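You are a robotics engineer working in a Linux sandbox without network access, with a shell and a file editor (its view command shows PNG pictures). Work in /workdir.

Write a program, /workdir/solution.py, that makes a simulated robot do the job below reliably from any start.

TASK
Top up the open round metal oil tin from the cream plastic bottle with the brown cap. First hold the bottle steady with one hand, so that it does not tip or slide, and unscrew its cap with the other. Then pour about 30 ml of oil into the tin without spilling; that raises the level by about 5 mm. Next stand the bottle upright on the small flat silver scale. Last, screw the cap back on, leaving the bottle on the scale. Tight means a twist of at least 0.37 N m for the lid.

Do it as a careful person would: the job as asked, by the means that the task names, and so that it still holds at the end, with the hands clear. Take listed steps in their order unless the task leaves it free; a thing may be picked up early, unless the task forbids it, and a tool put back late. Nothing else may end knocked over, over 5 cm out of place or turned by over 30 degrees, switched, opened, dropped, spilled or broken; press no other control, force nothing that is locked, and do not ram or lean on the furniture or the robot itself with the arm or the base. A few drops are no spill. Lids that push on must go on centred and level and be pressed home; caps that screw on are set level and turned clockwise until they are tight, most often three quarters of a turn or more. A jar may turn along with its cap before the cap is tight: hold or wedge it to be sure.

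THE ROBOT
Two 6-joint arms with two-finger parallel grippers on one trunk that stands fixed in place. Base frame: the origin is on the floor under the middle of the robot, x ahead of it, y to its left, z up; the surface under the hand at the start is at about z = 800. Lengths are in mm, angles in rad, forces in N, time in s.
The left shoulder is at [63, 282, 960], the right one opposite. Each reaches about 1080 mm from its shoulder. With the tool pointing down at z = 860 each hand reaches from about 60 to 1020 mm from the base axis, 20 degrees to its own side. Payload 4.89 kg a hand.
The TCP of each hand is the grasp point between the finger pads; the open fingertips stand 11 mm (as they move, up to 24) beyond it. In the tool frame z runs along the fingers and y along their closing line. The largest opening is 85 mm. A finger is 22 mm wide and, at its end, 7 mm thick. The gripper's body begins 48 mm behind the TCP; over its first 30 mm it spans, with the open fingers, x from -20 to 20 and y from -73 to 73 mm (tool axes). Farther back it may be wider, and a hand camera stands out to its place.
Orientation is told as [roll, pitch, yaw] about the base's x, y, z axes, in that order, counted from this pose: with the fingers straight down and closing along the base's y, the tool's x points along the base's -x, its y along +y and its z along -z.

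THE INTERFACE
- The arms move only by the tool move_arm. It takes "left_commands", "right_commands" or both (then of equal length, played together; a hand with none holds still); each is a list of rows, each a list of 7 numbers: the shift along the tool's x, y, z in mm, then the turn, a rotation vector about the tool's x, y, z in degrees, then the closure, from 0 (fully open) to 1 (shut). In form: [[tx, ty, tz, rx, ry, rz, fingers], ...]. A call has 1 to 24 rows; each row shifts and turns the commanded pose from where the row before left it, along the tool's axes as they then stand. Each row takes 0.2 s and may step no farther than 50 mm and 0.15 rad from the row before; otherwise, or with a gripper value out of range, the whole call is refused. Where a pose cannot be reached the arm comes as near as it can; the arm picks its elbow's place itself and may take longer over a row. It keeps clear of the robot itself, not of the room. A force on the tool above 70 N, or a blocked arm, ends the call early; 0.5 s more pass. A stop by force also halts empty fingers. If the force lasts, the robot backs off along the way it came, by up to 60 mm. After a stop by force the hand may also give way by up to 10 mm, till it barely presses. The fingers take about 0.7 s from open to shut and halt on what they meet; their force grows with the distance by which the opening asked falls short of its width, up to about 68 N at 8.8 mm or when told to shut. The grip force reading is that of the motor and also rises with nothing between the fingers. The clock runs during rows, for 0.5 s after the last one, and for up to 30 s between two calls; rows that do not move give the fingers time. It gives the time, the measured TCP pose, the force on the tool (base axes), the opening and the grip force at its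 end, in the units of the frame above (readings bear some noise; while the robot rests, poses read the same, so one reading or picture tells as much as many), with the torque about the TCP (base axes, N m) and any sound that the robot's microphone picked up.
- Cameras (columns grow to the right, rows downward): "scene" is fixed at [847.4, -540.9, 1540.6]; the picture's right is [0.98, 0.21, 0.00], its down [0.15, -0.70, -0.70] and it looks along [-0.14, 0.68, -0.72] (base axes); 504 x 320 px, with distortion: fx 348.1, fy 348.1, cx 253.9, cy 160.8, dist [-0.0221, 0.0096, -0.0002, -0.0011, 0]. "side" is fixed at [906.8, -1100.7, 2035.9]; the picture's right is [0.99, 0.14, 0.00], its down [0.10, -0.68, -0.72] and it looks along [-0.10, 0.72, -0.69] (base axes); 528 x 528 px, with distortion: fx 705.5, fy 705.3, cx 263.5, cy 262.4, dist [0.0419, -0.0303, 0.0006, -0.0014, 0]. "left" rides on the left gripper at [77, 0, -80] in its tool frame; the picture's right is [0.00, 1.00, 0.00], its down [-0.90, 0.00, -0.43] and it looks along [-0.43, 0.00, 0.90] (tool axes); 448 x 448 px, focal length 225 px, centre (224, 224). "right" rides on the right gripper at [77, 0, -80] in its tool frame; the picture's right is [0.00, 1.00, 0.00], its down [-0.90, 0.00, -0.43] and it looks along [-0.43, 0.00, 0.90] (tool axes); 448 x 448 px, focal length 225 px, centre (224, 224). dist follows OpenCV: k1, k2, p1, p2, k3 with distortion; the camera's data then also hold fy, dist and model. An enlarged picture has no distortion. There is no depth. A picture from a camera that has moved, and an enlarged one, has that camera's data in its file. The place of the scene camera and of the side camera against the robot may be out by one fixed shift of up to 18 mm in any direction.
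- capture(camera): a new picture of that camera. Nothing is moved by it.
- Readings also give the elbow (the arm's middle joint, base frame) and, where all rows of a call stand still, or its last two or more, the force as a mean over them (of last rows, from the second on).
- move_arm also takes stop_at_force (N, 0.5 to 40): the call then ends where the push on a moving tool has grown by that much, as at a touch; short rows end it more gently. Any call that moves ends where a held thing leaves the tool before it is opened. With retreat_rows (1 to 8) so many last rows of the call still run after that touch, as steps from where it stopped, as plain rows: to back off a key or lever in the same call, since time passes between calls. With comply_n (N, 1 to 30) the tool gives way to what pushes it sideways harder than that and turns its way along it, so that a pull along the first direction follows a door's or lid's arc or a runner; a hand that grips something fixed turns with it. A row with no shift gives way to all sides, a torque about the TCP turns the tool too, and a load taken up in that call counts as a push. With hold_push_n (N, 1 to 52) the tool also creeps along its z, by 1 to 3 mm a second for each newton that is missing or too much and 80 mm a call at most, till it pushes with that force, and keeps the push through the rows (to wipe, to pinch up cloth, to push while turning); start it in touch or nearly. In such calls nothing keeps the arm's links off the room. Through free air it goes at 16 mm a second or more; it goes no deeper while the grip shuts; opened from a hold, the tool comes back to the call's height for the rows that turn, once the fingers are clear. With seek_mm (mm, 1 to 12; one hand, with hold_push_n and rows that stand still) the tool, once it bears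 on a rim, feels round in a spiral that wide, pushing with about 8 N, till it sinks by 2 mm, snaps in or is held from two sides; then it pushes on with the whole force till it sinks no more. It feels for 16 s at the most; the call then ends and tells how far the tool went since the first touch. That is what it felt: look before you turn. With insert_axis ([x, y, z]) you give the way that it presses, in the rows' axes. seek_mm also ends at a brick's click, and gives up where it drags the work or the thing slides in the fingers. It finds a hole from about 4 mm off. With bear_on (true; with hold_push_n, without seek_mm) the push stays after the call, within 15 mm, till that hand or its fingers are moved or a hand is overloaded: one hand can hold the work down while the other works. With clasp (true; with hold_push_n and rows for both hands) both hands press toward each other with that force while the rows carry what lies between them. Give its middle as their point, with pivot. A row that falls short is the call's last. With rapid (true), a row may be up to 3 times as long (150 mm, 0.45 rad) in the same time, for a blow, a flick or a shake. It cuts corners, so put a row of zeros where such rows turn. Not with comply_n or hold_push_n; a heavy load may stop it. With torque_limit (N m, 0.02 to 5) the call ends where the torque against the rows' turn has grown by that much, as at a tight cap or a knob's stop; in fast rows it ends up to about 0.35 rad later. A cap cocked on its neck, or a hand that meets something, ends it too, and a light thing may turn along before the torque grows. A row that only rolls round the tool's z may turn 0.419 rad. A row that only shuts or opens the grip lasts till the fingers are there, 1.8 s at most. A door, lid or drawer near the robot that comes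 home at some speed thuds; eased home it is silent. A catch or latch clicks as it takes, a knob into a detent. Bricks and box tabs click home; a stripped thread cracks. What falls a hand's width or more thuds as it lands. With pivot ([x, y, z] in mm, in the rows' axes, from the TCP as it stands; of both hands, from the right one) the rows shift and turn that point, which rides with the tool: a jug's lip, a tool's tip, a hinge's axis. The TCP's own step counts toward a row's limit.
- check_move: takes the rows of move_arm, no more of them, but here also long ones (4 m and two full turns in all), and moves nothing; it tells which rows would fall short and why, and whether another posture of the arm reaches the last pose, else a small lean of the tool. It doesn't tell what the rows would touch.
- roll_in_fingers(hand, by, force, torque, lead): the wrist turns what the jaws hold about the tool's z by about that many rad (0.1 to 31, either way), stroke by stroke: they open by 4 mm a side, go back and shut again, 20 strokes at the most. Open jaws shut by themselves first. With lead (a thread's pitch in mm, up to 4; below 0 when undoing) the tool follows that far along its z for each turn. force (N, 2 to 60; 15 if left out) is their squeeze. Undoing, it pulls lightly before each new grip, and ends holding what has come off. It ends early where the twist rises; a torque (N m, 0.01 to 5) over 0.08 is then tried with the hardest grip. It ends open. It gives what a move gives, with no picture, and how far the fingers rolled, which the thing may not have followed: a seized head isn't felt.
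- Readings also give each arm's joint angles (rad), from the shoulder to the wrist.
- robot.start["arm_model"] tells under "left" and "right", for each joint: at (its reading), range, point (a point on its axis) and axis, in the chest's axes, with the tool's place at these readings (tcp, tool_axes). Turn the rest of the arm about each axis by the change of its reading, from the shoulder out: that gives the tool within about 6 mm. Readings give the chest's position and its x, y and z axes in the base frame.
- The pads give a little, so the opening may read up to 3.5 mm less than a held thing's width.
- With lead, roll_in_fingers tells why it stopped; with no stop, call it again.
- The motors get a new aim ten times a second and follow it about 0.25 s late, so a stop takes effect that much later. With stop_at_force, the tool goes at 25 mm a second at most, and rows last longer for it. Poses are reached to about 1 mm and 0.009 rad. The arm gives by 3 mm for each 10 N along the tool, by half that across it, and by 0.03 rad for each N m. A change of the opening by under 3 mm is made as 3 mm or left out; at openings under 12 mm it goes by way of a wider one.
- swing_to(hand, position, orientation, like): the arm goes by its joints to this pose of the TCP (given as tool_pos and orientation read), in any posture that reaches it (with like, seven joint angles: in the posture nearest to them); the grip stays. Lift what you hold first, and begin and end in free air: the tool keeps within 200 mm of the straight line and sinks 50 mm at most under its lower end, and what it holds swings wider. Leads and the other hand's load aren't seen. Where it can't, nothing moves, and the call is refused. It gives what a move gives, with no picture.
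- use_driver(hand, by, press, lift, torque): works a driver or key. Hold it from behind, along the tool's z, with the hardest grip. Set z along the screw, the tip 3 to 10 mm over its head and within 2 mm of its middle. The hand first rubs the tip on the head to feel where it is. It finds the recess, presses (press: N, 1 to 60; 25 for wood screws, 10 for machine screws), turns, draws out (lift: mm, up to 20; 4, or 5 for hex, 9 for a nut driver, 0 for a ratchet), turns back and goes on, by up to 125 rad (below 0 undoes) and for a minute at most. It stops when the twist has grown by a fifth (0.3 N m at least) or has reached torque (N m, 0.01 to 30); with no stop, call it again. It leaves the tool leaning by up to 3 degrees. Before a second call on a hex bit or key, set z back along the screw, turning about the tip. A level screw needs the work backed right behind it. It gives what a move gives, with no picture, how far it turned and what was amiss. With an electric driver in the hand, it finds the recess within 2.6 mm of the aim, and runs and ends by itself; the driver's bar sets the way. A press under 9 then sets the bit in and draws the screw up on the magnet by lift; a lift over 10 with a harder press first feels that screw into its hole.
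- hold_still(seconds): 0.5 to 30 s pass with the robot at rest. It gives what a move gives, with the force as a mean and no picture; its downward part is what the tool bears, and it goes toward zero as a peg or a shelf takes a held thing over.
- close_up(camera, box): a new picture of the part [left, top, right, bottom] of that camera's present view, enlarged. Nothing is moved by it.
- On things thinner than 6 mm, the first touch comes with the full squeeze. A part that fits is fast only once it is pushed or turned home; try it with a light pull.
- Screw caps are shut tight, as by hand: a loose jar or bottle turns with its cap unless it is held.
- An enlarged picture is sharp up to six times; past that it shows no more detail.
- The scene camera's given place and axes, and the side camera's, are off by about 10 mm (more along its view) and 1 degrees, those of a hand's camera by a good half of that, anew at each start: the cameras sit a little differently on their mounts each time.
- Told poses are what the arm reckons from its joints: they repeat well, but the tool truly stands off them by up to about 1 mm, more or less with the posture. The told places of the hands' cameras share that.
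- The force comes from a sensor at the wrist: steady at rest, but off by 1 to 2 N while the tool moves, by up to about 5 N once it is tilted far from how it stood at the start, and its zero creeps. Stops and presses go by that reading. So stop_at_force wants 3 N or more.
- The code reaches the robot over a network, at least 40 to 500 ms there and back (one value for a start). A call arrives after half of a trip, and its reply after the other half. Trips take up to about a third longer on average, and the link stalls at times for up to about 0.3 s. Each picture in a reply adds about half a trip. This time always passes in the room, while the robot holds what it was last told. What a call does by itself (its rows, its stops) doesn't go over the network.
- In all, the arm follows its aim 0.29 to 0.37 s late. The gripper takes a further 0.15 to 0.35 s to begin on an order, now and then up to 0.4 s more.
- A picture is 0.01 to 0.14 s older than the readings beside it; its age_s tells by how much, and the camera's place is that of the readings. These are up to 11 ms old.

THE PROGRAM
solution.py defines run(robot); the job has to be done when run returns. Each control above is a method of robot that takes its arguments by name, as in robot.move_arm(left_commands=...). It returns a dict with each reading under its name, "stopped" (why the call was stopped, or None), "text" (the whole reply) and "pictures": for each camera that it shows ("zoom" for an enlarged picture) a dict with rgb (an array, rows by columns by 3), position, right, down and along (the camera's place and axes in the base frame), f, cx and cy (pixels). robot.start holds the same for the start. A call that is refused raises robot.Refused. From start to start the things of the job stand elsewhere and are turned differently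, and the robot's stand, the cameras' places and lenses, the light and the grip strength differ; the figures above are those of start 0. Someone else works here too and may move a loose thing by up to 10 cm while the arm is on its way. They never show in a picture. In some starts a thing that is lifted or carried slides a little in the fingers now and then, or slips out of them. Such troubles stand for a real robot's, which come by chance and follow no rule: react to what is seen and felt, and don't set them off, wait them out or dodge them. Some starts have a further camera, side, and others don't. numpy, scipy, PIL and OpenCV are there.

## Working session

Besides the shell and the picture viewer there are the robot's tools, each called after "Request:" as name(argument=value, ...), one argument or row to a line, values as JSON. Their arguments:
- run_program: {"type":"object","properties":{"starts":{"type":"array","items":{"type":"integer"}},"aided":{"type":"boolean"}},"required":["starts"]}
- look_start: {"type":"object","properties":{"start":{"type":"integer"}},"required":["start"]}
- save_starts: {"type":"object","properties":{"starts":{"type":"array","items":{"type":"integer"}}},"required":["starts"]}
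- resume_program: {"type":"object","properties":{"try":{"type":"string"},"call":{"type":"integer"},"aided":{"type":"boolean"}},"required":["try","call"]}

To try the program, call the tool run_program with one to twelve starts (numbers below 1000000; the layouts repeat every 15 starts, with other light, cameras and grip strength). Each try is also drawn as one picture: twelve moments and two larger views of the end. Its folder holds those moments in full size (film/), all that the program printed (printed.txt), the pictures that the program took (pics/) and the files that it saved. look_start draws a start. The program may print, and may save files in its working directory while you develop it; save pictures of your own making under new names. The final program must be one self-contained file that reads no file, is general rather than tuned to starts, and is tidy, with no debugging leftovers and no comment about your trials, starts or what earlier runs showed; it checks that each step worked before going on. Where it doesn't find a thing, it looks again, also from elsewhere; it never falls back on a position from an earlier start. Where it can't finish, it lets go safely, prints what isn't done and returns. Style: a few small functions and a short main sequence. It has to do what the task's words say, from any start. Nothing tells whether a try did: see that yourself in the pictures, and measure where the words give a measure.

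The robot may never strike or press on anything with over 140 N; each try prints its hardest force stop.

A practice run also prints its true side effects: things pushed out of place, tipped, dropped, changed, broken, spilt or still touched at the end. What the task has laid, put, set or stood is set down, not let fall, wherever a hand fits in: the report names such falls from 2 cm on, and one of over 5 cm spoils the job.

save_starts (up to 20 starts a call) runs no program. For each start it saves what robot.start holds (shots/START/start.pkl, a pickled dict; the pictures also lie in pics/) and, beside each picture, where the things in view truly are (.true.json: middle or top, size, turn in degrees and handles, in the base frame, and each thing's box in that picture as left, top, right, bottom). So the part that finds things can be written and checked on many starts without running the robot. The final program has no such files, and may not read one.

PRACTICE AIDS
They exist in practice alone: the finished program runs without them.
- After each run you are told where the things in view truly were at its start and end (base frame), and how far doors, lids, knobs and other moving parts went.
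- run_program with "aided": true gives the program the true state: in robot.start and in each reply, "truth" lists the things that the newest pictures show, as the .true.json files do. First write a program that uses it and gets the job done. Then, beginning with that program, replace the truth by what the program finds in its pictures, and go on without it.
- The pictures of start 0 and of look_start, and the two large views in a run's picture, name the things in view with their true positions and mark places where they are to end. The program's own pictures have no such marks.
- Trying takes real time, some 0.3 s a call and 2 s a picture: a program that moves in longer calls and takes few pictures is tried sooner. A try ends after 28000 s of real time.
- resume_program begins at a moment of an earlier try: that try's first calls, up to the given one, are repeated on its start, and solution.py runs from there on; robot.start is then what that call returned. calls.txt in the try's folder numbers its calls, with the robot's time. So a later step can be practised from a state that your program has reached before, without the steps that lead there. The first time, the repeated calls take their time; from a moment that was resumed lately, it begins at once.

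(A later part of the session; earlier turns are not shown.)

```bash
cd /workdir && cat src/main.py
```

```text
"""Tops up the oil tin from the bottle, stands the bottle on the scale and screws its cap back on.

The left hand holds and carries the bottle; the right hand works the cap and watches the oil.
All things are found in the hand cameras' pictures. Lengths are in mm and angles in degrees.
The place of a thing is the middle of its foot; that of a cap is the foot of a bottle that it would shut.
"""
from collections import namedtuple

import cv2
import numpy as np
from scipy.optimize import least_squares
from scipy.signal import fftconvolve
from scipy.spatial.transform import Rotation

UP = np.array([0.0, 0.0, 1.0])
TOOL_DOWN = np.diag([-1.0, 1.0, -1.0])
CAMERA_IN_TOOL = np.array([77.0, 0.0, -80.0])
TABLE = 800.0
BOTTLE_WIDTH, GRIP_HEIGHT, MOUTH_HEIGHT = 54.0, 83.0, 158.0
CAP_WIDTH, CAP_MIDDLE, CAP_PITCH = 29.5, 153.0, 5.0
CAP_RISE = 4.5  # how much higher a cap sits before it is screwed on
HANDY_PLACE = (740.0, 80.0, TABLE + 70)  # where both hands reach a lifted bottle well
TIN_INSIDE = 44.0
DOSE_ML = 30.0
SWELL_ML = 2.5  # running oil seems to stand higher by this much
POUR_HEADING = 3
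TIGHT_NM = 0.37


class Trouble(Exception):
    """A step did not work."""


# ---------------------------------------------------------------- geometry

def turn(axis, degrees):
    return Rotation.from_rotvec(np.multiply(axis, degrees), degrees=True).as_matrix()


def toward(heading):
    return turn(UP, heading)[:, 0]


def bearing(vector):
    return np.degrees(np.arctan2(vector[1], vector[0]))


def tool_axes(heading, lean, camera_on_top):
    """Fingers that lean from straight down toward the heading and close along a level line."""
    return turn(UP, heading) @ turn([0, 1, 0], -lean) @ TOOL_DOWN @ turn(UP, 180 * camera_on_top)


def rings(*radii_and_heights):
    """Points on level circles about the z axis."""
    angles = np.radians(np.arange(2, 360, 4))
    return np.concatenate([np.c_[r * np.cos(angles), r * np.sin(angles), np.full(90, z)] for r, z in radii_and_heights])


def slab(length, width, corner, height):
    """Points round a level rectangle with rounded corners."""
    circle = rings((corner, height))
    return circle + np.sign(circle) * [length / 2 - corner, width / 2 - corner, 0]


def placed(body, pose, axis=UP):
    """The body's points at a pose: a place and, where it matters, a turn about the axis."""
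    return body @ turn(axis, pose[3:].sum()).T + pose[:3]


# ---------------------------------------------------------------- what the things look like

def ramp(value, none, full):
    return np.clip((value - none) / (full - none), 0, 1)


def brightness(rgb):
    return np.log(rgb + 20)


def tints(rgb):
    """How much redder than green, and how much greener than blue, each pixel is."""
    red, green, blue = np.moveaxis(np.log(rgb + 8), -1, 0)
    return red - green, green - blue


def cap_brown(rgb):
    return ramp(np.minimum(*tints(rgb)), 0.05, 0.45)


def deep_brown(rgb):
    return ramp(np.minimum(*tints(rgb)), 0.3, 0.45)


def redness(rgb):
    return ramp(tints(rgb)[0], 0.05, 0.3)


def oil_olive(rgb):
    red, yellow = tints(rgb)
    return ramp(yellow - 2 * np.abs(red), 0.1, 0.3)


def display_mint(rgb):
    red, yellow = tints(rgb)
    return ramp(red, -0.04, -0.09) * ramp(red, -0.35, -0.25) * ramp(yellow, -0.08, -0.02) * ramp(rgb[..., 1], 70, 110)


# body: points whose hull is the outline; edges: the image that shows that outline, to so many mm;
# colour: what shows on the top face, and on what share of it; headings: the ways it may be turned;
# cover: points whose hull hides a part of the outline.
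Thing = namedtuple("Thing", "name body edges sharpness colour share headings cover", defaults=(None,) * 4)
BOTTLE = Thing("bottle", rings((14, 161), (15, 160), (15, 141), (14.3, 140)), redness, 0.6, cap_brown, 0.9)
COLLAR = Thing("bottle's collar", rings((14.3, 142), (15, 141), (14.3, 140)), redness, 0.6,
               deep_brown, 0.15, cover=rings((13, 143), (13.5, 160)))
CAP = Thing("cap", rings((14, 16), (15, 15), (15, 0)), redness, 0.8, deep_brown, 0.3)
TIN = Thing("tin", rings((44.5, 40)), brightness, 2.0, oil_olive, 0.15)
SCALE = Thing("scale", slab(220, 166, 18, 18), brightness, 5.0, display_mint, 0.015, range(-90, 90, 5))


# ---------------------------------------------------------------- vision

class View:
    """A picture with its camera's place, corrected for the camera's mount and colour cast."""

    def __init__(self, picture, mount, white=1.0):
        told = np.c_[picture["right"], picture["down"], picture["along"]]
        self.rgb = (picture["rgb"] / white).astype(np.float32)
        self.place = picture["position"] + told @ mount[:3]
        self.axes = told @ turn(mount[3:], 1)
        self.f, self.centre = picture["f"], np.array([picture["cx"], picture["cy"]]) - 0.5

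    def project(self, points):
        local = (points - self.place) @ self.axes
        return self.centre + self.f * local[..., :2] / np.maximum(local[..., 2:], 1.0)

    def colours(self, points):
        return sample(self.rgb, self.project(points))


def sample(image, pixels):
    """The image's values at a table of pixels; NaN outside it."""
    return cv2.remap(image, pixels.astype(np.float32), None, cv2.INTER_LINEAR, borderValue=(np.nan,) * 3)


def find_edges(image, pixels, normals, reach):
    """The strongest edge along each pixel's normal, and its strength. A grey image has to fall there."""
    steps = np.linspace(-reach, reach, 41)
    lines = pixels[:, None] + steps[:, None] * normals[:, None]
    half = max(0.7, reach / 16) * normals[:, None]
    fall = np.nan_to_num(sample(image, lines - half) - sample(image, lines + half))
    strength = (np.linalg.norm(fall, axis=2) if fall.ndim == 3 else np.maximum(fall, 0)) + 1e-6
    best = np.argmax(strength * (1 - 0.6 * (steps / reach) ** 2), axis=1)
    weights = strength ** 3 * (np.abs(steps - steps[best, None]) <= max(1.0, reach / 12))
    return pixels + (weights @ steps / weights.sum(1))[:, None] * normals, strength.max(1)


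def outline(pixels, count=72):
    """Evenly spaced points on the hull of the pixels, as blends of them, and the normals there."""
    hull = cv2.convexHull(pixels.astype(np.float32), returnPoints=False)[:, 0]
    hull = np.r_[hull, hull[0]]
    sides = np.diff(pixels[hull], axis=0)
    ends = np.r_[0, np.cumsum(np.linalg.norm(sides, axis=1))]
    at = np.interp((np.arange(count) + 0.5) / count * ends[-1], ends, np.arange(len(ends)))
    side, part = at.astype(int), at[:, None] % 1
    points = np.eye(len(pixels))
    normals = sides[side][:, ::-1] * [1, -1]
    return (1 - part) * points[hull[side]] + part * points[hull[side + 1]], normals / np.hypot(*normals.T)[:, None]


def fit_outline(view, thing, pose, axis=UP):
    """Moves the thing till its outline lies on edges. Gives its pose and the share of the outline that fits."""
    image = thing.edges(view.rgb)
    scale = view.f / np.linalg.norm(placed(thing.body, pose, axis).mean(0) - view.place)

    def pixels(points, step=0):
        return view.project(placed(points, pose + step, axis))

    for reach in np.maximum(2.0, scale * np.geomspace(12, thing.sharpness, 6)):
        blend, normals = outline(pixels(thing.body))
        points = blend @ thing.body
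        if thing.cover is not None:
            cover = cv2.convexHull(pixels(thing.cover).astype(np.float32))
            seen = [cv2.pointPolygonTest(cover, tuple(pixel), False) < 0 for pixel in pixels(points)]
            points, normals = points[seen], normals[seen]
        if len(points) < 20:
            return pose, 0.0
        edges, strength = find_edges(image, pixels(points), normals, reach)
        weights = np.minimum(1, strength / max(0.15, np.percentile(strength, 60)))

        def misses(step):
            return ((pixels(points, step) - edges) * normals).sum(1)

        pose = pose + least_squares(lambda step: np.r_[weights * misses(step), 0.02 * step], 0 * pose,
                                    loss="cauchy", f_scale=reach / 6).x
    return pose, np.mean((np.abs(misses(0)) < reach / 3) & (weights > 0.15))


def edge_directions(image, faint):
    """Each pixel's edge as a complex number whose angle is twice its direction; edges over faint count as 1."""
    slope = np.nan_to_num(np.atleast_3d(cv2.Sobel(image, -1, 1, 0) + 1j * cv2.Sobel(image, -1, 0, 1)))
    return (slope ** 2).sum(2) / ((np.abs(slope) ** 2).sum(2) + faint ** 2)


def spot(views, thing, cell=2.5):
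    """The likeliest poses on the bench of a thing's top face, from its edges and colour as seen from above."""
    top = thing.body[:, 2].max()
    x, y = np.mgrid[400:1150:cell, -450:450:cell]
    plans = [view.colours(np.dstack([x, y, np.full_like(x, TABLE + top)])) for view in views]
    edges = np.mean([edge_directions(cv2.GaussianBlur(brightness(plan), (0, 0), 1.5), 0.2) for plan in plans], axis=0)
    colour = np.mean([np.nan_to_num(thing.colour(plan)) for plan in plans], axis=0)
    size = int(np.hypot(*thing.body[:, :2].T).max() / cell) + 3
    headings, scores = thing.headings or [0], []
    for heading in headings:
        corners = (thing.body[:90] @ turn(UP, heading).T)[:, 1::-1] / cell + size
        face = cv2.fillConvexPoly(np.zeros((2 * size + 1,) * 2, np.float32), np.int32(16 * corners), 1, shift=4)
        border = edge_directions(face, 2)
        scores.append(fftconvolve(edges, border.conj() / np.abs(border).sum(), "same").real
                      * ramp(fftconvolve(colour, face / face.sum(), "same"), 0, thing.share))
    scores = np.array(scores)
    for _ in range(3):
        k, i, j = np.unravel_index(scores.argmax(), scores.shape)
        note("   spot", thing.name, x[i, j], y[i, j], headings[k], round(scores.max(), 3))  # DEV
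        if scores[k, i, j] > 0.03:
            yield np.array([x[i, j], y[i, j], TABLE, headings[k]][:4 if thing.headings else 3])
        scores[:, np.hypot(x - x[i, j], y - y[i, j]) < size * cell / 2] = 0


def pad_edges():
    """Points on the silhouettes of the open finger pads in the tool frame, each with its edge's run and outside."""
    edges = [((11, 43.5, 8), (11, 47.5, 8), (0, 0, 1), 8),
             ((5, 42.6, 11), (-5, 42.6, 11), (0, -1, 0), 8),
             ((-11, 42.6, 4), (-11, 42.6, -22), (0, -1, 0), 14)]
    one = np.array([(point, np.subtract(end, start), outside)
                    for start, end, outside, count in edges for point in np.linspace(start, end, count)])
    return np.concatenate([one, one * [1, -1, 1]]).transpose(1, 0, 2)


def calibrate(pictures, place, axes):
    """A hand camera's mount error, from where it shows its own fingers, and its colour cast."""
    brightest = np.max([picture["rgb"] for picture in pictures], axis=0).astype(np.float32)
    dark = -brightness(brightest.mean(2))
    points, runs, outsides = pad_edges() @ axes.T
    points += place
    told = View(pictures[-1], np.zeros(6))
    normals = (told.project(points + 0.01 * runs) - told.project(points))[:, ::-1] * [1, -1]
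    outward = np.sign(((told.project(points + outsides) - told.project(points)) * normals).sum(1))
    normals *= (outward / np.hypot(*normals.T))[:, None]
    shifts = np.mgrid[-20:21:1.5, -20:21:1.5, -20:21:1.5].reshape(3, -1).T
    pixels = told.project(points - (shifts @ told.axes.T)[:, None])
    contrast = np.clip(sample(dark, pixels - 2.5 * normals) - sample(dark, pixels + 2.5 * normals), -1, 0.5)
    mount = np.r_[shifts[np.nanargmax(contrast.mean(1))], 0, 0, 0]
    for reach in (5, 3, 2):
        edges, _ = find_edges(dark, View(pictures[-1], mount).project(points), normals, reach)
        mount = least_squares(lambda m: np.r_[((View(pictures[-1], m).project(points) - edges) * normals).sum(1),
                                              m[3:] * [3, 3, 1]], mount, loss="soft_l1", f_scale=0.3).x
    light = brightest[brightest.mean(2) > np.median(brightest)]
    return mount, np.median(light / light.mean(1, keepdims=True), axis=0)


def oil_depth(view, tin):
    """How far under the rim the oil stands: where the tin's far wall darkens."""
    depths = np.arange(4, 39, 0.05)
    wall = TIN_INSIDE * np.array([toward(bearing(tin - view.place) + side) for side in range(-45, 46)])
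    red = brightness(view.colours(tin + wall + (40 - depths)[:, None, None] * UP))[..., 0]
    fall = np.maximum(np.median(np.nan_to_num(red[:-20] - red[20:]), axis=1), 0)
    weights = fall ** 3 * (np.abs(depths[10:-10] - depths[10 + fall.argmax()]) < 1.2)
    return weights @ depths[10:-10] / (weights.sum() + 1e-9)


# ---------------------------------------------------------------- the arms

class Arm:
    """One arm with its gripper and its camera."""

    def __init__(self, robot, hand):
        self.robot, self.hand = robot, hand
        self.mount, self.white, self.closure = np.zeros(6), 1.0, 0.0
        self.read(robot.start)

    def read(self, reply):
        self.place, angles, self.force, self.torque, self.width = (
            np.array(reply[f"{self.hand}_{key}"]) for key in ("tool_pos", "orientation", "wrist_force", "torque", "width"))
        self.force = np.array(reply.get(f"{self.hand}_mean force", self.force))
        self.axes = Rotation.from_euler("xyz", angles).as_matrix() @ TOOL_DOWN
        self.time, self.picture = reply["time"], None
        trace(self, reply)  # DEV
        return reply["stopped"]

    def rows(self, poses, step, degrees):
        rows, place, axes = [], self.place, self.axes
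        for new_place, new_axes in poses:
            spin = Rotation.from_matrix(axes.T @ new_axes).as_rotvec(degrees=True)
            count = int(max(np.linalg.norm(new_place - place) / step, np.linalg.norm(spin) / degrees) + 0.999) or 1
            rows += [np.r_[(new_place - place) @ axes @ turn(spin, k / count) / count, spin / count, self.closure].tolist()
                     for k in range(count)]
            place, axes = new_place, new_axes
        return rows

    def move(self, *poses, step=40, degrees=7.5, **limits):
        """Goes through poses (place, axes); tells whether one of the limits ended the move."""
        rows = self.rows(poses, step, degrees)
        for first in range(0, len(rows), 24):
            stopped = self.read(self.robot.move_arm(**{f"{self.hand}_commands": rows[first:first + 24]}, **limits))
            if stopped and not limits:
                raise Trouble(stopped)
            if stopped:
                return True
        if np.linalg.norm(self.place - poses[-1][0]) > 10:
            raise Trouble(f"the {self.hand} hand does not reach its aim")
        return False

    def swing(self, place, axes, posture):
        angles = Rotation.from_matrix(axes @ TOOL_DOWN).as_euler("xyz").tolist()
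        if self.read(self.robot.swing_to(hand=self.hand, position=place.tolist(), orientation=angles, like=posture)):
            raise Trouble(f"the {self.hand} arm was stopped in its swing")

    def shift(self, by, **options):
        return self.move((self.place + by, self.axes), **options)

    def rest(self, rows=3):
        self.move(*[(self.place, self.axes)] * rows)
< truncated lines 323-441 >
...d(bearing(left.axes[:, 2]))
        left.move((left.place + 70 * back + 25 * UP, left.axes), (left.place + 110 * back + 130 * UP, left.axes))


def lift_bottle(job):
    if not job.lifted:
        job.lifted = True
        job.left.shift((TABLE + 70 - job.bottle[2]) * UP, step=15)
    if not job.left.holds(BOTTLE_WIDTH):
        raise Trouble("the bottle left the hand")


def set_down(job, foot):
    """Lowers the bottle till it stands, lets it settle and takes a new hold of it."""
    left = job.left
    left.move(bottle_hold(foot, 0, 50), bottle_hold(foot, 0, 28), step=25)
    if not left.shift(-45 * UP, step=2, stop_at_force=3):
        raise Trouble("the bottle met nothing to stand on")
    left.open_to(66)
    job.bottle, job.lifted = foot, False
    seen = locate((left, job.right), job.top, [foot])
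    if seen is None or abs(seen[2] - foot[2]) > 6:
        raise Trouble("the bottle does not stand where it was set")
    job.bottle = seen
    left.move(bottle_hold(seen))
    left.grip(BOTTLE_WIDTH, "bottle")


def held_foot(job):
    """The place of the bottle in the left hand."""
    return job.left.place - GRIP_HEIGHT * UP if job.lifted else job.bottle


# ---------------------------------------------------------------- the cap

def cap_hold(foot, heading, rise=0):
    axes = tool_axes(heading, 25, False)
    return foot + (CAP_MIDDLE + rise) * UP - 11 * axes[:, 2], axes


def stroke_headings(right, foot):
    """The headings between which the right hand can turn the cap, clear of the left hand; None if out of reach."""
    first = side_heading(foot) + 45
    for stroke in (60, 45, 30):
        if right.reaches(cap_hold(foot, first + stroke + 3, 45)):
            return first, first + stroke
    return None


def cap_is_on(job):
    view = job.left.close_up(placed(BOTTLE.body, held_foot(job)))
    return np.nanmean(redness(view.colours(held_foot(job) + rings((6, CAP_MIDDLE + 3))[None]))) > 0.5


def grip_cap(right, cap, heading):
    right.open_to(48)
    right.move(cap_hold(cap, heading), step=15)
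    right.grip(CAP_WIDTH, "cap")


def twist(arm, foot, angle, degrees=7.5, **limits):
    """Turns the hand about the bottle's axis, following the thread; tells whether a limit stopped it."""
    angles = np.linspace(0, angle, int(abs(angle) / degrees + 0.999) + 1)[1:]
    return arm.move(*[(foot + turn(UP, a) @ (arm.place - foot) + a / 360 * CAP_PITCH * UP, turn(UP, a) @ arm.axes)
                      for a in angles], **limits)


def comes_off(right):
    """Whether the cap follows a light pull."""
    right.rest()
    before = right.force[2]
    right.shift(4 * UP, step=2)
    right.rest()
    note("   pull", round(right.force[2] - before, 1))  # DEV
    if before - right.force[2] < 2.5 and right.force[2] > -4:
        return True
    right.shift(-4 * UP)
    return False


def loosen(right, cap, first, last):
    """Turns the cap counterclockwise, stroke by stroke, till it comes off in the hand."""
    for _ in range(16):
        grip_cap(right, cap, first)
        twist(right, cap, last - first, degrees=5)
        cap = cap + (last - first) / 360 * CAP_PITCH * UP
        if comes_off(right):
            return
    raise Trouble("the cap did not come off")


def seat_cap(job, heading):
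    """Sets the held cap on the neck, feeling round for it. Gives the cap's place."""
    right = job.right
    right.move(cap_hold(job.bottle, heading, 45), cap_hold(job.bottle, heading, 26))
    neck = locate((right, job.left), COLLAR, [job.bottle])
    if neck is None:
        raise Trouble("the bottle's neck was not seen")
    seen = measure(right, CAP, right.place + right.axes @ job.cap_in_hand)  # DEV
    right.move((neck + 26 * UP - right.axes @ job.cap_in_hand, right.axes))
    right.shift(-32 * UP, step=1.5, stop_at_force=3)
    note("TOUCH", right.place + right.axes @ job.cap_in_hand - neck)  # DEV
    right.move(*[(right.place, right.axes)] * 2, hold_push_n=5, seek_mm=6, insert_axis=(-UP @ right.axes).tolist())
    note("SEAT", right.place + right.axes @ job.cap_in_hand - neck)  # DEV
    if not right.holds(CAP_WIDTH) or (right.place + right.axes @ job.cap_in_hand - neck)[2] > 10:
        raise Trouble("the cap did not go on the neck")
    job.cap_in_hand, job.top = None, BOTTLE
    return neck + CAP_RISE * UP


def turn_home(right, cap, first, last):
    """Turns the cap clockwise, stroke by stroke, till it resists. Gives how far it turned and its place."""
    turned = 0
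    while turned < 450:
        grip_cap(right, cap, last)
        resists = twist(right, cap, first - last, degrees=2.5, torque_limit=0.35)
        stroke = last - bearing(right.axes[:, 2])
        turned, cap = turned + stroke, cap - stroke / 360 * CAP_PITCH * UP
        if resists:
            break
    note("TURNED", round(turned))  # DEV
    return turned, cap


def tighten(right, cap, heading):
    """Turns the cap on in small steps and lets it go. Gives the twist that it bore, in N m."""
    grip_cap(right, cap, heading)
    twists = []
    for _ in range(12):
        twist(right, cap, -2)
        twists.append(right.torque[2])
        if np.mean(twists[-2:]) > 1.5 * TIGHT_NM:
            break
    right.open_to(48)
    note("TIGHT", np.array(twists) - right.torque[2])  # DEV
    return np.mean(twists[-2:]) - right.torque[2]


def clear_right(job):
    """Takes the right hand up and away. It keeps a cap that it has taken off."""
    right = job.right
    if job.cap_in_hand is None or not right.holds(CAP_WIDTH):
        job.cap_in_hand = None
        right.open_to(48)
    above = right.place + 12 * UP
    right.move((above, right.axes), (above - 50 * right.axes[:, 2], right.axes), lookout(right, 0))


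# ---------------------------------------------------------------- the oil

def pour_pose(tin, roll):
    """The left hand's pose for a roll of the bottle, its mouth low over the tin from 40 degrees on."""
    upright = tool_axes(POUR_HEADING, 80, True)
    axes = upright @ turn(UP, roll)
    along = axes @ upright.T @ UP
    lowest = np.interp(roll, [25, 50], [70, 28])
    mouth = tin + max(97, lowest + MOUTH_HEIGHT * along[2] + BOTTLE_WIDTH / 2 * np.hypot(*along[:2])) * UP
    mouth += np.interp(roll, [0, 40], [112, 12]) * toward(POUR_HEADING + 90)
    return mouth - (MOUTH_HEIGHT - GRIP_HEIGHT) * along, axes


def tin_lookout(right, tin):
    """A pose within reach from which the right camera sees the oil on the tin's far wall."""
    for heading, distance in ((52, 235), (42, 260), (36, 300)):
        axes = tool_axes(heading, 33, False)
        pose = tin + distance * (0.915 * UP - toward(heading)) - axes @ CAMERA_IN_TOOL, axes
        if right.reaches(pose):
            return pose
    raise Trouble("the tin is out of reach")


def come_to_tin(job):
    """Brings the upright bottle beside the tin and the right camera before it."""
    for _ in range(4):
        job.left.move(pour_pose(job.tin, 0), step=25)
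        job.right.move(tin_lookout(job.right, job.tin))
        aimed, seen = job.tin, measure(job.right, TIN, job.tin)
        job.tin = search((job.right,), TIN) if seen is None else seen
        if seen is not None and np.linalg.norm(seen - aimed) < 20:
            return
        clear_right(job)
    raise Trouble("the tin did not stay in place")


def oil_in_tin(job):
    """The oil in the tin in ml, counted from a full tin."""
    view = job.right.close_up(placed(TIN.body, job.tin))
    seen, share = fit_outline(view, TIN, job.tin)
    if share < 0.4 or np.linalg.norm(seen - job.tin) > 8:
        show(job.right, view, TIN, job.tin, seen, share)  # DEV
        raise Trouble("the tin is no longer in its place")
    return -oil_depth(view, job.tin) * np.pi * TIN_INSIDE ** 2 / 1000


def bottle_roll(left):
    return np.degrees(np.arctan2(-left.axes[2, 1], left.axes[2, 0]))


def tilt(job, roll):
    now = bottle_roll(job.left)
    job.left.move(*[pour_pose(job.tin, on_way) for on_way in np.linspace(now, roll, int(abs(roll - now) / 7) + 2)[1:]])


def right_bottle(job):
    if job.lifted and bottle_roll(job.left) > 3:
        tilt(job, 0)


def trickle(job, oil_at_first):
    """Tilts the bottle only as far as keeps a thin stream running, and tilts it back in time for the dose."""
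    roll, rate = max(bottle_roll(job.left), 45), 0.0
    while job.poured + 1.2 * rate < DOSE_ML + SWELL_ML:
        if roll > 120:
            raise Trouble("no more oil comes out of the bottle")
        roll += np.interp(roll, [65, 82], [2, 1]) if rate < 0.4 else 0.5 * (rate < 1.2)
        before, then = job.poured, job.left.time
        tilt(job, roll)
        job.poured = oil_in_tin(job) - oil_at_first
        rate = max(0.0, (job.poured - before) / (job.left.time - then))
        note("POUR", round(roll, 1), round(job.poured, 1), round(rate, 1)) if rate > 0.4 else None  # DEV
    tilt(job, roll - 14)
    job.left.rest(10)
    job.poured = oil_in_tin(job) - oil_at_first
    note("POURED", round(job.poured, 1), round(roll))  # DEV


# ---------------------------------------------------------------- the steps

def find_things(job):
    left, right = job.left, job.right
    pictures = {arm: [job.robot.start["pictures"][arm.hand]] for arm in (left, right)}
    for number in range(3):
        for arm in (right, left):
            place, axes = lookout(arm, number)
            if arm is left and number == 0:
                left.swing(place, axes, CAMERA_ON_TOP_POSTURE)
            else:
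                arm.move((place, axes))
            arm.look()
            pictures[arm].append(arm.picture)
    views = []
    for arm in (left, right):
        arm.mount, arm.white = calibrate(pictures[arm], arm.place, arm.axes)
        note(arm.hand, "mount", arm.mount, arm.white)  # DEV
        views += [View(picture, arm.mount, arm.white) for picture in pictures[arm][1:]]
    job.bottle = job.first_place = search((left, right), BOTTLE, views)
    job.tin = search((left, right), TIN, views)
    job.scale = search((right, left), SCALE, views)


def hold_bottle(job):
    for _ in range(6):
        if job.left.holds(BOTTLE_WIDTH):
            return
        if job.left.closure or not close_in(job):
            release_bottle(job)
            job.bottle = search((job.left, job.right), job.top)
        else:
            job.left.open_to(0)
    raise Trouble("the bottle could not be gripped")


def unscrew_cap(job):
    left, right = job.left, job.right
    if job.cap_in_hand is not None or not cap_is_on(job):
        job.top = COLLAR
        return
    if stroke_headings(right, held_foot(job)) is None:
        lift_bottle(job)
        left.move(bottle_hold(np.array(HANDY_PLACE)), step=25)
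    foot = held_foot(job)
    first, last = stroke_headings(right, foot)
    right.open_to(48)
    right.move(cap_hold(foot, first, 45))
    cap = locate((right, left), BOTTLE, [foot])
    if cap is None:
        raise Trouble("the cap was not seen on the bottle")
    loosen(right, cap, first, last)
    job.top = COLLAR
    right.shift(18 * UP, step=6)
    neck = measure(right, COLLAR, foot)
    neck = cap if neck is None else neck
    measure(right, CAP, cap + 26 * UP)  # DEV
    job.cap_in_hand = (np.r_[neck[:2], right.place[2] + 11 * right.axes[2, 2] - CAP_MIDDLE] - right.place) @ right.axes
    note("INHAND", job.cap_in_hand + CAP_MIDDLE * UP @ right.axes)  # DEV
    clear_right(job)
    if cap_is_on(job):
        job.top = BOTTLE
        raise Trouble("the cap is still on the bottle")


def pour_oil(job):
    lift_bottle(job)
    measure(job.left, COLLAR, held_foot(job))  # DEV
    come_to_tin(job)
    oil_at_first = oil_in_tin(job) - job.poured
    while job.poured < DOSE_ML - 4:
        trickle(job, oil_at_first)
    right_bottle(job)
    measure(job.left, COLLAR, held_foot(job))  # DEV
    clear_right(job)


def stand_on_scale(job):
    left, right = job.left, job.right
    lift_bottle(job)
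    job.scale = search((right,), SCALE)
    pan = np.r_[job.scale[:2], TABLE + 18] + 18 * toward(job.scale[3])
    spots = (pan - short * toward(side_heading(pan)) for short in (8, 18, 28, 38))
    foot = next((foot for foot in spots if left.reaches(bottle_hold(foot, -5, 50)) and stroke_headings(right, foot)), None)
    if foot is None:
        raise Trouble("the scale is out of reach")
    left.move(bottle_hold(foot, 0, 50), step=25)
    seen = measure(right, SCALE, job.scale)
    if seen is None or np.linalg.norm(seen[:2] - job.scale[:2]) > 15:
        left.move(bottle_hold(foot, 200, 50), step=25)
        raise Trouble("the scale is no longer in its place")
    set_down(job, foot)


def screw_cap_on(job):
    right = job.right
    unscrew_cap(job)
    if job.cap_in_hand is None or not right.holds(CAP_WIDTH):
        raise Trouble("the cap was lost")
    first, last = stroke_headings(right, job.bottle)
    turned, cap = turn_home(right, seat_cap(job, last), first, last)
    if not 180 < turned < 450:
        raise Trouble("the cap does not run true on its thread")
    if tighten(right, cap, last) < 1.1 * TIGHT_NM:
        raise Trouble("the cap did not get tight")


def let_go(job):
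    clear_right(job)
    release_bottle(job)
    seen = locate((job.left, job.right), BOTTLE, [job.bottle])
    if seen is None or np.linalg.norm(seen - job.bottle) > 8:
        raise Trouble("the bottle is not where it was left")


def lay_cap_down(job):
    if job.cap_in_hand is not None:
        place = job.first_place - [70, 0, 0]
        job.right.move(cap_hold(place, 20, 45), cap_hold(place, 20, -100))
        job.right.shift(-55 * UP, step=2, stop_at_force=3)
        job.cap_in_hand = None
        clear_right(job)


def put_bottle_back(job):
    right_bottle(job)
    if job.lifted and job.left.holds(BOTTLE_WIDTH):
        set_down(job, job.bottle)


def give_up(job):
    """Sets down what the hands hold and takes them clear."""
    for action in (put_bottle_back, clear_right, release_bottle, lay_cap_down):
        try:
            action(job)
        except (Trouble, job.robot.Refused) as trouble:
            print(f"While letting go: {trouble}.")


def carry_out(job, step):
    """Does a step. After a trouble it rights the bottle, makes sure of its hold and tries again."""
    for _ in range(3):
        try:
            note("==", step.__name__)  # DEV
            return step(job)
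        except Trouble as trouble:
            note("AGAIN", trouble)  # DEV
            print(f"Trying {step.__name__} again: {trouble}.")
            right_bottle(job)
            clear_right(job)
            hold_bottle(job)
    return step(job)


def run(robot):
    job = Job(robot)
    to_do = [hold_bottle, unscrew_cap, pour_oil, stand_on_scale, screw_cap_on, let_go]
    try:
        find_things(job)
        while to_do:
            carry_out(job, to_do[0])
            to_do.pop(0)
    except (Trouble, robot.Refused) as trouble:
        note("TROUBLE", trouble)  # DEV
        print(f"Stopped: {trouble}. Not done: {', '.join(step.__name__ for step in to_do)}.")
        give_up(job)
```

```bash
cd /workdir && ls && cat build.py && cat dev/debug.py && ls dev && ls -d */ | head -50
```

```text
build.py
dev
fm.py
kin.py
ld.py
mm.py
mont.py
my
pics
plot.py
runs
shots
solution.py
src
start0
summ.py
survey.py
t1.py
t10.py
t11.py
t12.py
t13.py
t14.py
t15.py
t16.py
t17.py
t18.py
t19.py
t2.py
t20.py
t21.py
t3.py
t4.py
t5.py
t6.py
t7.py
t8.py
t9.py
import sys
s=open('src/main.py').read()
if len(sys.argv)>1 and sys.argv[1]=='final':
    s=''.join(l for l in s.splitlines(True) if not l.rstrip().endswith('# DEV'))
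else:
    s+=open('dev/debug.py').read()
    for extra in sys.argv[1:]: s+='\n'+open(extra).read()
open('solution.py','w').write(s); compile(s,'solution.py','exec')

np.set_printoptions(precision=2, suppress=True, linewidth=200)
_LOG = open("log.txt", "w")
_T = [0.0, 0]


def note(*a):
    print(f"{_T[0]:6.1f}", *a, file=_LOG, flush=True)


def trace(arm, reply):
    _T[0] = reply["time"]
    extra = {k: str(v)[:90] for k, v in reply.items() if not k.startswith(("left_", "right_", "chest", "stopped in")) and k not in ("time", "text", "stopped", "pictures", "truth", "arm_model") and "allow a turn" not in k}
    note("      .", arm.hand[0], arm.place, "F", arm.force, "T", arm.torque, "w", arm.width, "g", reply[arm.hand + "_finger_force"], (reply["stopped"] or "")[:70], extra or "")


def show(arm, view, thing, guess, pose, share, axis=UP):
    _T[1] += 1
    note("   fit", _T[1], arm.hand, thing.name, pose, "d", pose - guess, round(share, 2))
    im = np.clip(view.rgb, 0, 255).astype(np.uint8).copy()
    for p, c in ((guess, (255, 0, 255)), (pose, (0, 255, 0))):
        b, _ = outline(view.project(placed(thing.body, p, axis)))
        for u in view.project(b @ placed(thing.body, p, axis))[::1 if p is pose else 3]:
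            cv2.circle(im, tuple(int(round(v)) for v in np.clip(u, -999, 999)), 1, c, -1)
    cv2.putText(im, f"{_T[1]} {arm.hand[0]} {thing.name} {share:.2f}", (4, 16), 0, 0.55, (255, 0, 0), 2)
    cv2.imwrite(f"fit{_T[1]:03}.jpg", im[:, :, ::-1])
    import pickle
    pickle.dump((view.rgb.astype(np.float16), view.place, view.axes, view.f, view.centre, thing.name, guess), open(f"fit{_T[1]:03}.pkl", "wb"))
debug.py
ex1.py
ex2.py
ex3.py
ex4.py
ex5.py
lib0.py
vis.py
vision0.py
x_seek.py
x_tight.py
x_truth.py
dev/
my/
pics/
runs/
shots/
src/
start0/
```

```bash
cd /workdir && sed -n 315,450p src/main.py
```

```text
            raise Trouble(f"the {self.hand} arm was stopped in its swing")

    def shift(self, by, **options):
        return self.move((self.place + by, self.axes), **options)

    def rest(self, rows=3):
        self.move(*[(self.place, self.axes)] * rows)

    def open_to(self, width):
        self.closure = 1 - width / 85
        self.rest(1)

    def holds(self, width):
        self.rest(1)
        return self.closure == 1 and abs(self.width - width) < 3

    def grip(self, width, name):
        self.open_to(0)
        if abs(self.width - width) > 3:
            raise Trouble(f"the {name} is not between the fingers")

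    def reaches(self, pose):
        reply = self.robot.check_move(**{f"{self.hand}_commands": self.rows([pose], 200, 30)})
        return not any("fall short" in key for key in reply)

    def look(self):
        self.picture = self.robot.capture(camera=self.hand)["pictures"][self.hand]
        return View(self.picture, self.mount, self.white)

    def close_up(self, points):
        """An enlarged view of the points, or None if they are out of sight."""
        pixels = (self.look() if self.picture is None else View(self.picture, self.mount)).project(points)
        middle, half = pixels.mean(0), max(38, 0.75 * np.ptp(pixels, axis=0).max())
        size = self.picture["rgb"].shape[1::-1]
        if np.any(middle < 0) or np.any(middle > size):
            return None
        box = np.r_[np.maximum(middle - half, 0), np.minimum(middle + half, size)].astype(int).tolist()
        return View(self.robot.close_up(camera=self.hand, box=box)["pictures"]["zoom"], self.mount, self.white)


LOOKOUTS = {"left": [((620, 310, 1080), -48, 58), ((560, 150, 1080), 5, 62), ((560, 230, 1090), -22, 45),
                     ((600, 200, 1100), -20, 30)],
            "right": [((640, -280, 1100), 50, 35), ((560, -30, 1130), -5, 35), ((560, -220, 1150), 25, 28),
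                      ((540, -160, 1100), 0, 0)]}
CAMERA_ON_TOP_POSTURE = [-0.4, 0.3, 0.0, 1.6, -0.8, -0.6, -1.0]


def lookout(arm, number):
    place, heading, lean = LOOKOUTS[arm.hand][number]
    return np.array(place, float), tool_axes(heading, lean, arm.hand == "left")


def measure(arm, thing, guess):
    """The thing's pose from a close-up round the guess, or None if it isn't there."""
    view = arm.close_up(placed(thing.body, guess))
    if view is None:
        return None
    pose, share = fit_outline(view, thing, guess)
    show(arm, view, thing, guess, pose, share)  # DEV
    return pose if share > 0.5 and np.all(np.abs(pose - guess)[:3] < [35, 35, 14]) else None


def locate(arms, thing, guesses):
    """The thing's pose from the first camera that shows it near one of the guesses, or None."""
    poses = (measure(arm, thing, guess) for guess in guesses for arm in arms)
    return next((pose for pose in poses if pose is not None), None)


def search(arms, thing, views=()):
    """The thing's pose from the views at hand, or else from new ones taken from one lookout after another."""
    views = list(views) or [arm.look() for arm in arms]
    for number in range(5):
        pose = locate(arms, thing, spot(views, thing))
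        if pose is not None:
            return pose
        if number < 4:
            for arm in arms:
                arm.move((arm.place + max(0, 1080 - arm.place[2]) * UP, arm.axes), lookout(arm, number))
            views = views[-2:] + [arm.look() for arm in arms]
    raise Trouble(f"the {thing.name} was not found")


class Job:
    """The two arms and how things stand."""

    def __init__(self, robot):
        self.robot = robot
        self.left, self.right = Arm(robot, "left"), Arm(robot, "right")
        self.bottle = self.tin = self.scale = None
        self.first_place = None  # of the bottle
        self.top = BOTTLE  # what the bottle is known by: its cap or, once open, its collar
        self.lifted = False
        self.cap_in_hand = None  # the held cap's place in the right tool frame
        self.poured = 0.0


# ---------------------------------------------------------------- the bottle

def side_heading(foot):
    """The heading from which the left hand takes a bottle that stands there."""
    return bearing(foot - [60, 420, 0])


def bottle_hold(foot, back=0, rise=0):
    heading = side_heading(foot)
    return foot + (GRIP_HEIGHT + rise) * UP - back * toward(heading), tool_axes(heading, 80, True)


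def close_in(job):
    """Brings the open left hand round the bottle, looking on the way. Tells whether the bottle stayed in place."""
    for back, rise in ((130, 130), (85, 30), (45, 5), (0, 0)):
        job.left.move(bottle_hold(job.bottle, back, rise))
        seen = measure(job.left, job.top, job.bottle)
        if seen is None or np.linalg.norm(seen - job.bottle) > (8 if back < 50 else 25):
            return False
        job.bottle = seen
    job.left.move(bottle_hold(job.bottle))
    return True


def release_bottle(job):
    left = job.left
    left.open_to(85)
    job.lifted = False
    if left.place[2] < TABLE + 200:
        back = -toward(bearing(left.axes[:, 2]))
        left.move((left.place + 70 * back + 25 * UP, left.axes), (left.place + 110 * back + 130 * UP, left.axes))


def lift_bottle(job):
    if not job.lifted:
        job.lifted = True
        job.left.shift((TABLE + 70 - job.bottle[2]) * UP, step=15)
    if not job.left.holds(BOTTLE_WIDTH):
        raise Trouble("the bottle left the hand")
```

```bash
cd /workdir && ls runs && cat ld.py && cat summ.py && cat fm.py && cat dev/x_truth.py && cat dev/x_seek.py && cat t21.py
```

```text
002_start9
003_start9
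004_start9
005_start9
006_start9
008_start0
008_start3
009_start1
009_start10
009_start11
009_start12
009_start13
009_start14
009_start2
009_start4
009_start5
009_start6
009_start7
009_start8
010_start5
011_start5
013_start15
013_start18
014_start30
014_start33
015_start30
016_start30
017_start31
017_start32
017_start34
017_start36
017_start37
017_start38
017_start39
017_start40
018_start482915
018_start77123
019_start101
019_start123454
019_start2027
019_start246815
019_start30313
019_start404044
019_start55559
019_start606063
019_start7007
019_start880081
019_start919192
019_start999990
020_start123454
020_start246815
import glob,pickle,time,sys
exec(open('src/main.py').read()); np.set_printoptions(precision=2,suppress=True,linewidth=200)
from mont import mont
def note(*a): pass
TH={t.name:t for t in globals().values() if isinstance(t,Thing)}
def load(f):
    rgb,p,a,ff,c,name,g=pickle.load(open(f,'rb')); v=View.__new__(View); v.rgb,v.place,v.axes,v.f,v.centre=rgb.astype(np.float32),p,a,ff,c
    return v,TH.get(name),g
def draw(v,th,p,k=2,gamma=0.6):
    im=cv2.resize((255*(np.clip(v.rgb,0,255)/255)**gamma).astype(np.uint8),None,fx=k,fy=k,interpolation=cv2.INTER_CUBIC); b,_=outline(v.project(placed(th.body,p)))
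    for u in v.project(b@placed(th.body,p)): cv2.circle(im,tuple(int(x) for x in np.clip((u+.5)*k,-999,2999)),1,(0,255,0),-1)
    return im

import json,re
def pic(f,mount=np.zeros(6),white=1.0):
    j=json.load(open(f[:-3]+'json')); j={k:np.array(v) if isinstance(v,list) else v for k,v in j.items()}; j['rgb']=cv2.imread(f)[:,:,::-1]; return View(j,mount,white)
def calib(d):
    out={}
    for l in open(d+'/log.txt'):
        if ' mount [' in l: a,b=re.findall(r'\[(.*?)\]',l); out[l.split()[1]]=(np.array(a.split(),float),np.array(b.split(),float))
    return out
def show(*a): pass
import sys,glob,re
for d in sorted(glob.glob(f'runs/{sys.argv[1]}*'),key=lambda s:int(s.split('start')[1])):
    L=open(d+'/log.txt').read().splitlines(); g=lambda k:[re.sub(r'\s+',' ',l.split(k,1)[1]).strip() for l in L if k in l and '   . ' not in l]
    fits=[(float(l.split()[-1]),l.split()[2]) for l in L if ' fit ' in l and ' cap ' not in l]
    G=[float(l.split(' g ')[1].split()[0]) for l in L if ' g ' in l and '. r' in l]
    print(d[9:],'t',L[-1].split()[0],'g',round(max(G)),'pull',len(g(' pull')),'| POURED',[x[:15] for x in g('POURED')],'| z',[x[x.rindex(' '):-1] for x in g('TOUCH')+g('SEAT')],'| turn',[x.split()[0] for x in g('TURNED')],'| T',g('TIGHT'),'| low',[f for f in fits if f[0]<0.6],g('TROUBLE') or '',g('AGAIN') or '')
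import sys,cv2,glob
from mont import mont
d=glob.glob(f'runs/{sys.argv[1]}*')[0]; fs=sorted(glob.glob(d+'/fit*.jpg'))
if len(sys.argv)>4: fs=[f'{d}/fit{int(k):03}.jpg' if k.isdigit() else glob.glob(f'{d}/{k}')[0] for k in sys.argv[4:]]
ims=[cv2.imread(f)[:,:,::-1] for f in fs]; ims=[cv2.resize(i,None,fx=448/max(i.shape),fy=448/max(i.shape)) for i in ims]
mont(ims,int(sys.argv[2]),'my/a.png',float(sys.argv[3]))

_run = run
def run(robot):
    global Job
    J = []
    _init = Job.__init__
    def init(self, r): _init(self, r); J.append(self)
    Job.__init__ = init
    _mv = Arm.move
    def mv(self, *a, **k):
        try:
            return _mv(self, *a, **k)
        finally:
            j = J[0]
            if j.lifted or j.cap_in_hand is not None:
                r = robot.capture(camera="scene"); T = {t["name"]: t for t in r["truth"]}
                out = []
                for name, arm in (("bottle of rust guard oil", j.left), ("lid", j.right)):
                    if name in T:
                        t = T[name]; out += [name[:3], (np.array(t["centre"]) - arm.place) @ arm.axes, t.get("tilt"), {k: v for k, v in t.items() if "ax" in k or "up" in k} or ""]
                note("TRUE", round(bottle_roll(j.left)), *out)
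    Arm.move = mv
    _run(robot)

def run(robot):
    job = Job(robot); left, right = job.left, job.right
    left.mount, left.white = np.array([-0.29,0.71,11.99,0.12,-0.12,0.3]), np.array([1.05,1,0.95])
    right.mount, right.white = np.array([-4.3,4.93,7.7,0.12,-0.12,0.01]), np.array([1.01,1.01,0.98])
    left.closure = right.closure = 1.0
    neck = np.array([920.89,-94.65,818.48]); axes = right.axes
    inhand = np.array([-0.92,-0.48,11.43]) - CAP_MIDDLE*UP@axes
    for aside in ([0,0,0],[2.5,0,0],[0,-1.5,0],[-3,0,0]):
        right.move((neck + aside + 17*UP - axes@inhand, axes))
        right.shift(-18*UP, step=1.5, stop_at_force=3)
        note("TOUCH", right.place + right.axes@inhand - neck)
        r = robot.move_arm(right_commands=[[0,0,0,0,0,0,1]]*2, hold_push_n=5, seek_mm=5, insert_axis=(-UP@right.axes).tolist())
        right.read(r); note("SEEK", right.place + right.axes@inhand - neck, r["text"][:600].replace("\n"," | "))
        right.close_up(placed(CAP.body, neck+8*UP)); left.close_up(placed(CAP.body, neck+8*UP))
        right.shift(20*UP, step=3)
exec(open('ld.py').read())
# old fits under the new score
import collections
Q=collections.defaultdict(list)
for d in sorted(glob.glob('runs/019*'))[:12]:
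    if 'start101' in d: continue
    for f in sorted(glob.glob(d+'/fit*.pkl')):
        v,th,g=load(f)
        if th is CAP: continue
        Q[th.name].append(round(fit_outline(v,th,g)[1],2))
for k in Q: print(k,len(Q[k]),np.sort(Q[k])[:8],np.mean(Q[k]).round(2))
print('false',[(round(q,2),np.abs(p-g).max().round()) for n in range(11,44) for v,th,g in [load(f'runs/019_start101/fit{n:03}.pkl')] for p,q in [fit_outline(v,th,g)] if q>0.4])
S=[]
def note(*a): S.append(a[-1])
for d,th,true,t0 in(('runs/019_start101',COLLAR,[767,82],110),('runs/020_start123454',CAP,[514,-248],110)):
    C=calib(d); fs=[f for f in sorted(glob.glob(d+'/pics/*t.png')) if int(f.split('/')[-1][:3])>t0]
    for f in fs:
        h=f.split('_')[-1][:-4]; v=pic(f,*C[h]); u=v.project(np.r_[true,800+th.body[:,2].max()])
        if (u<0).any() or (u>448).any(): continue
        S.clear(); g=list(spot([v],th)); print(f[-13:-4],u.round(),[round(np.linalg.norm(x[:2]-true)) for x in g],np.array(S),end=' | ')
    print()
```

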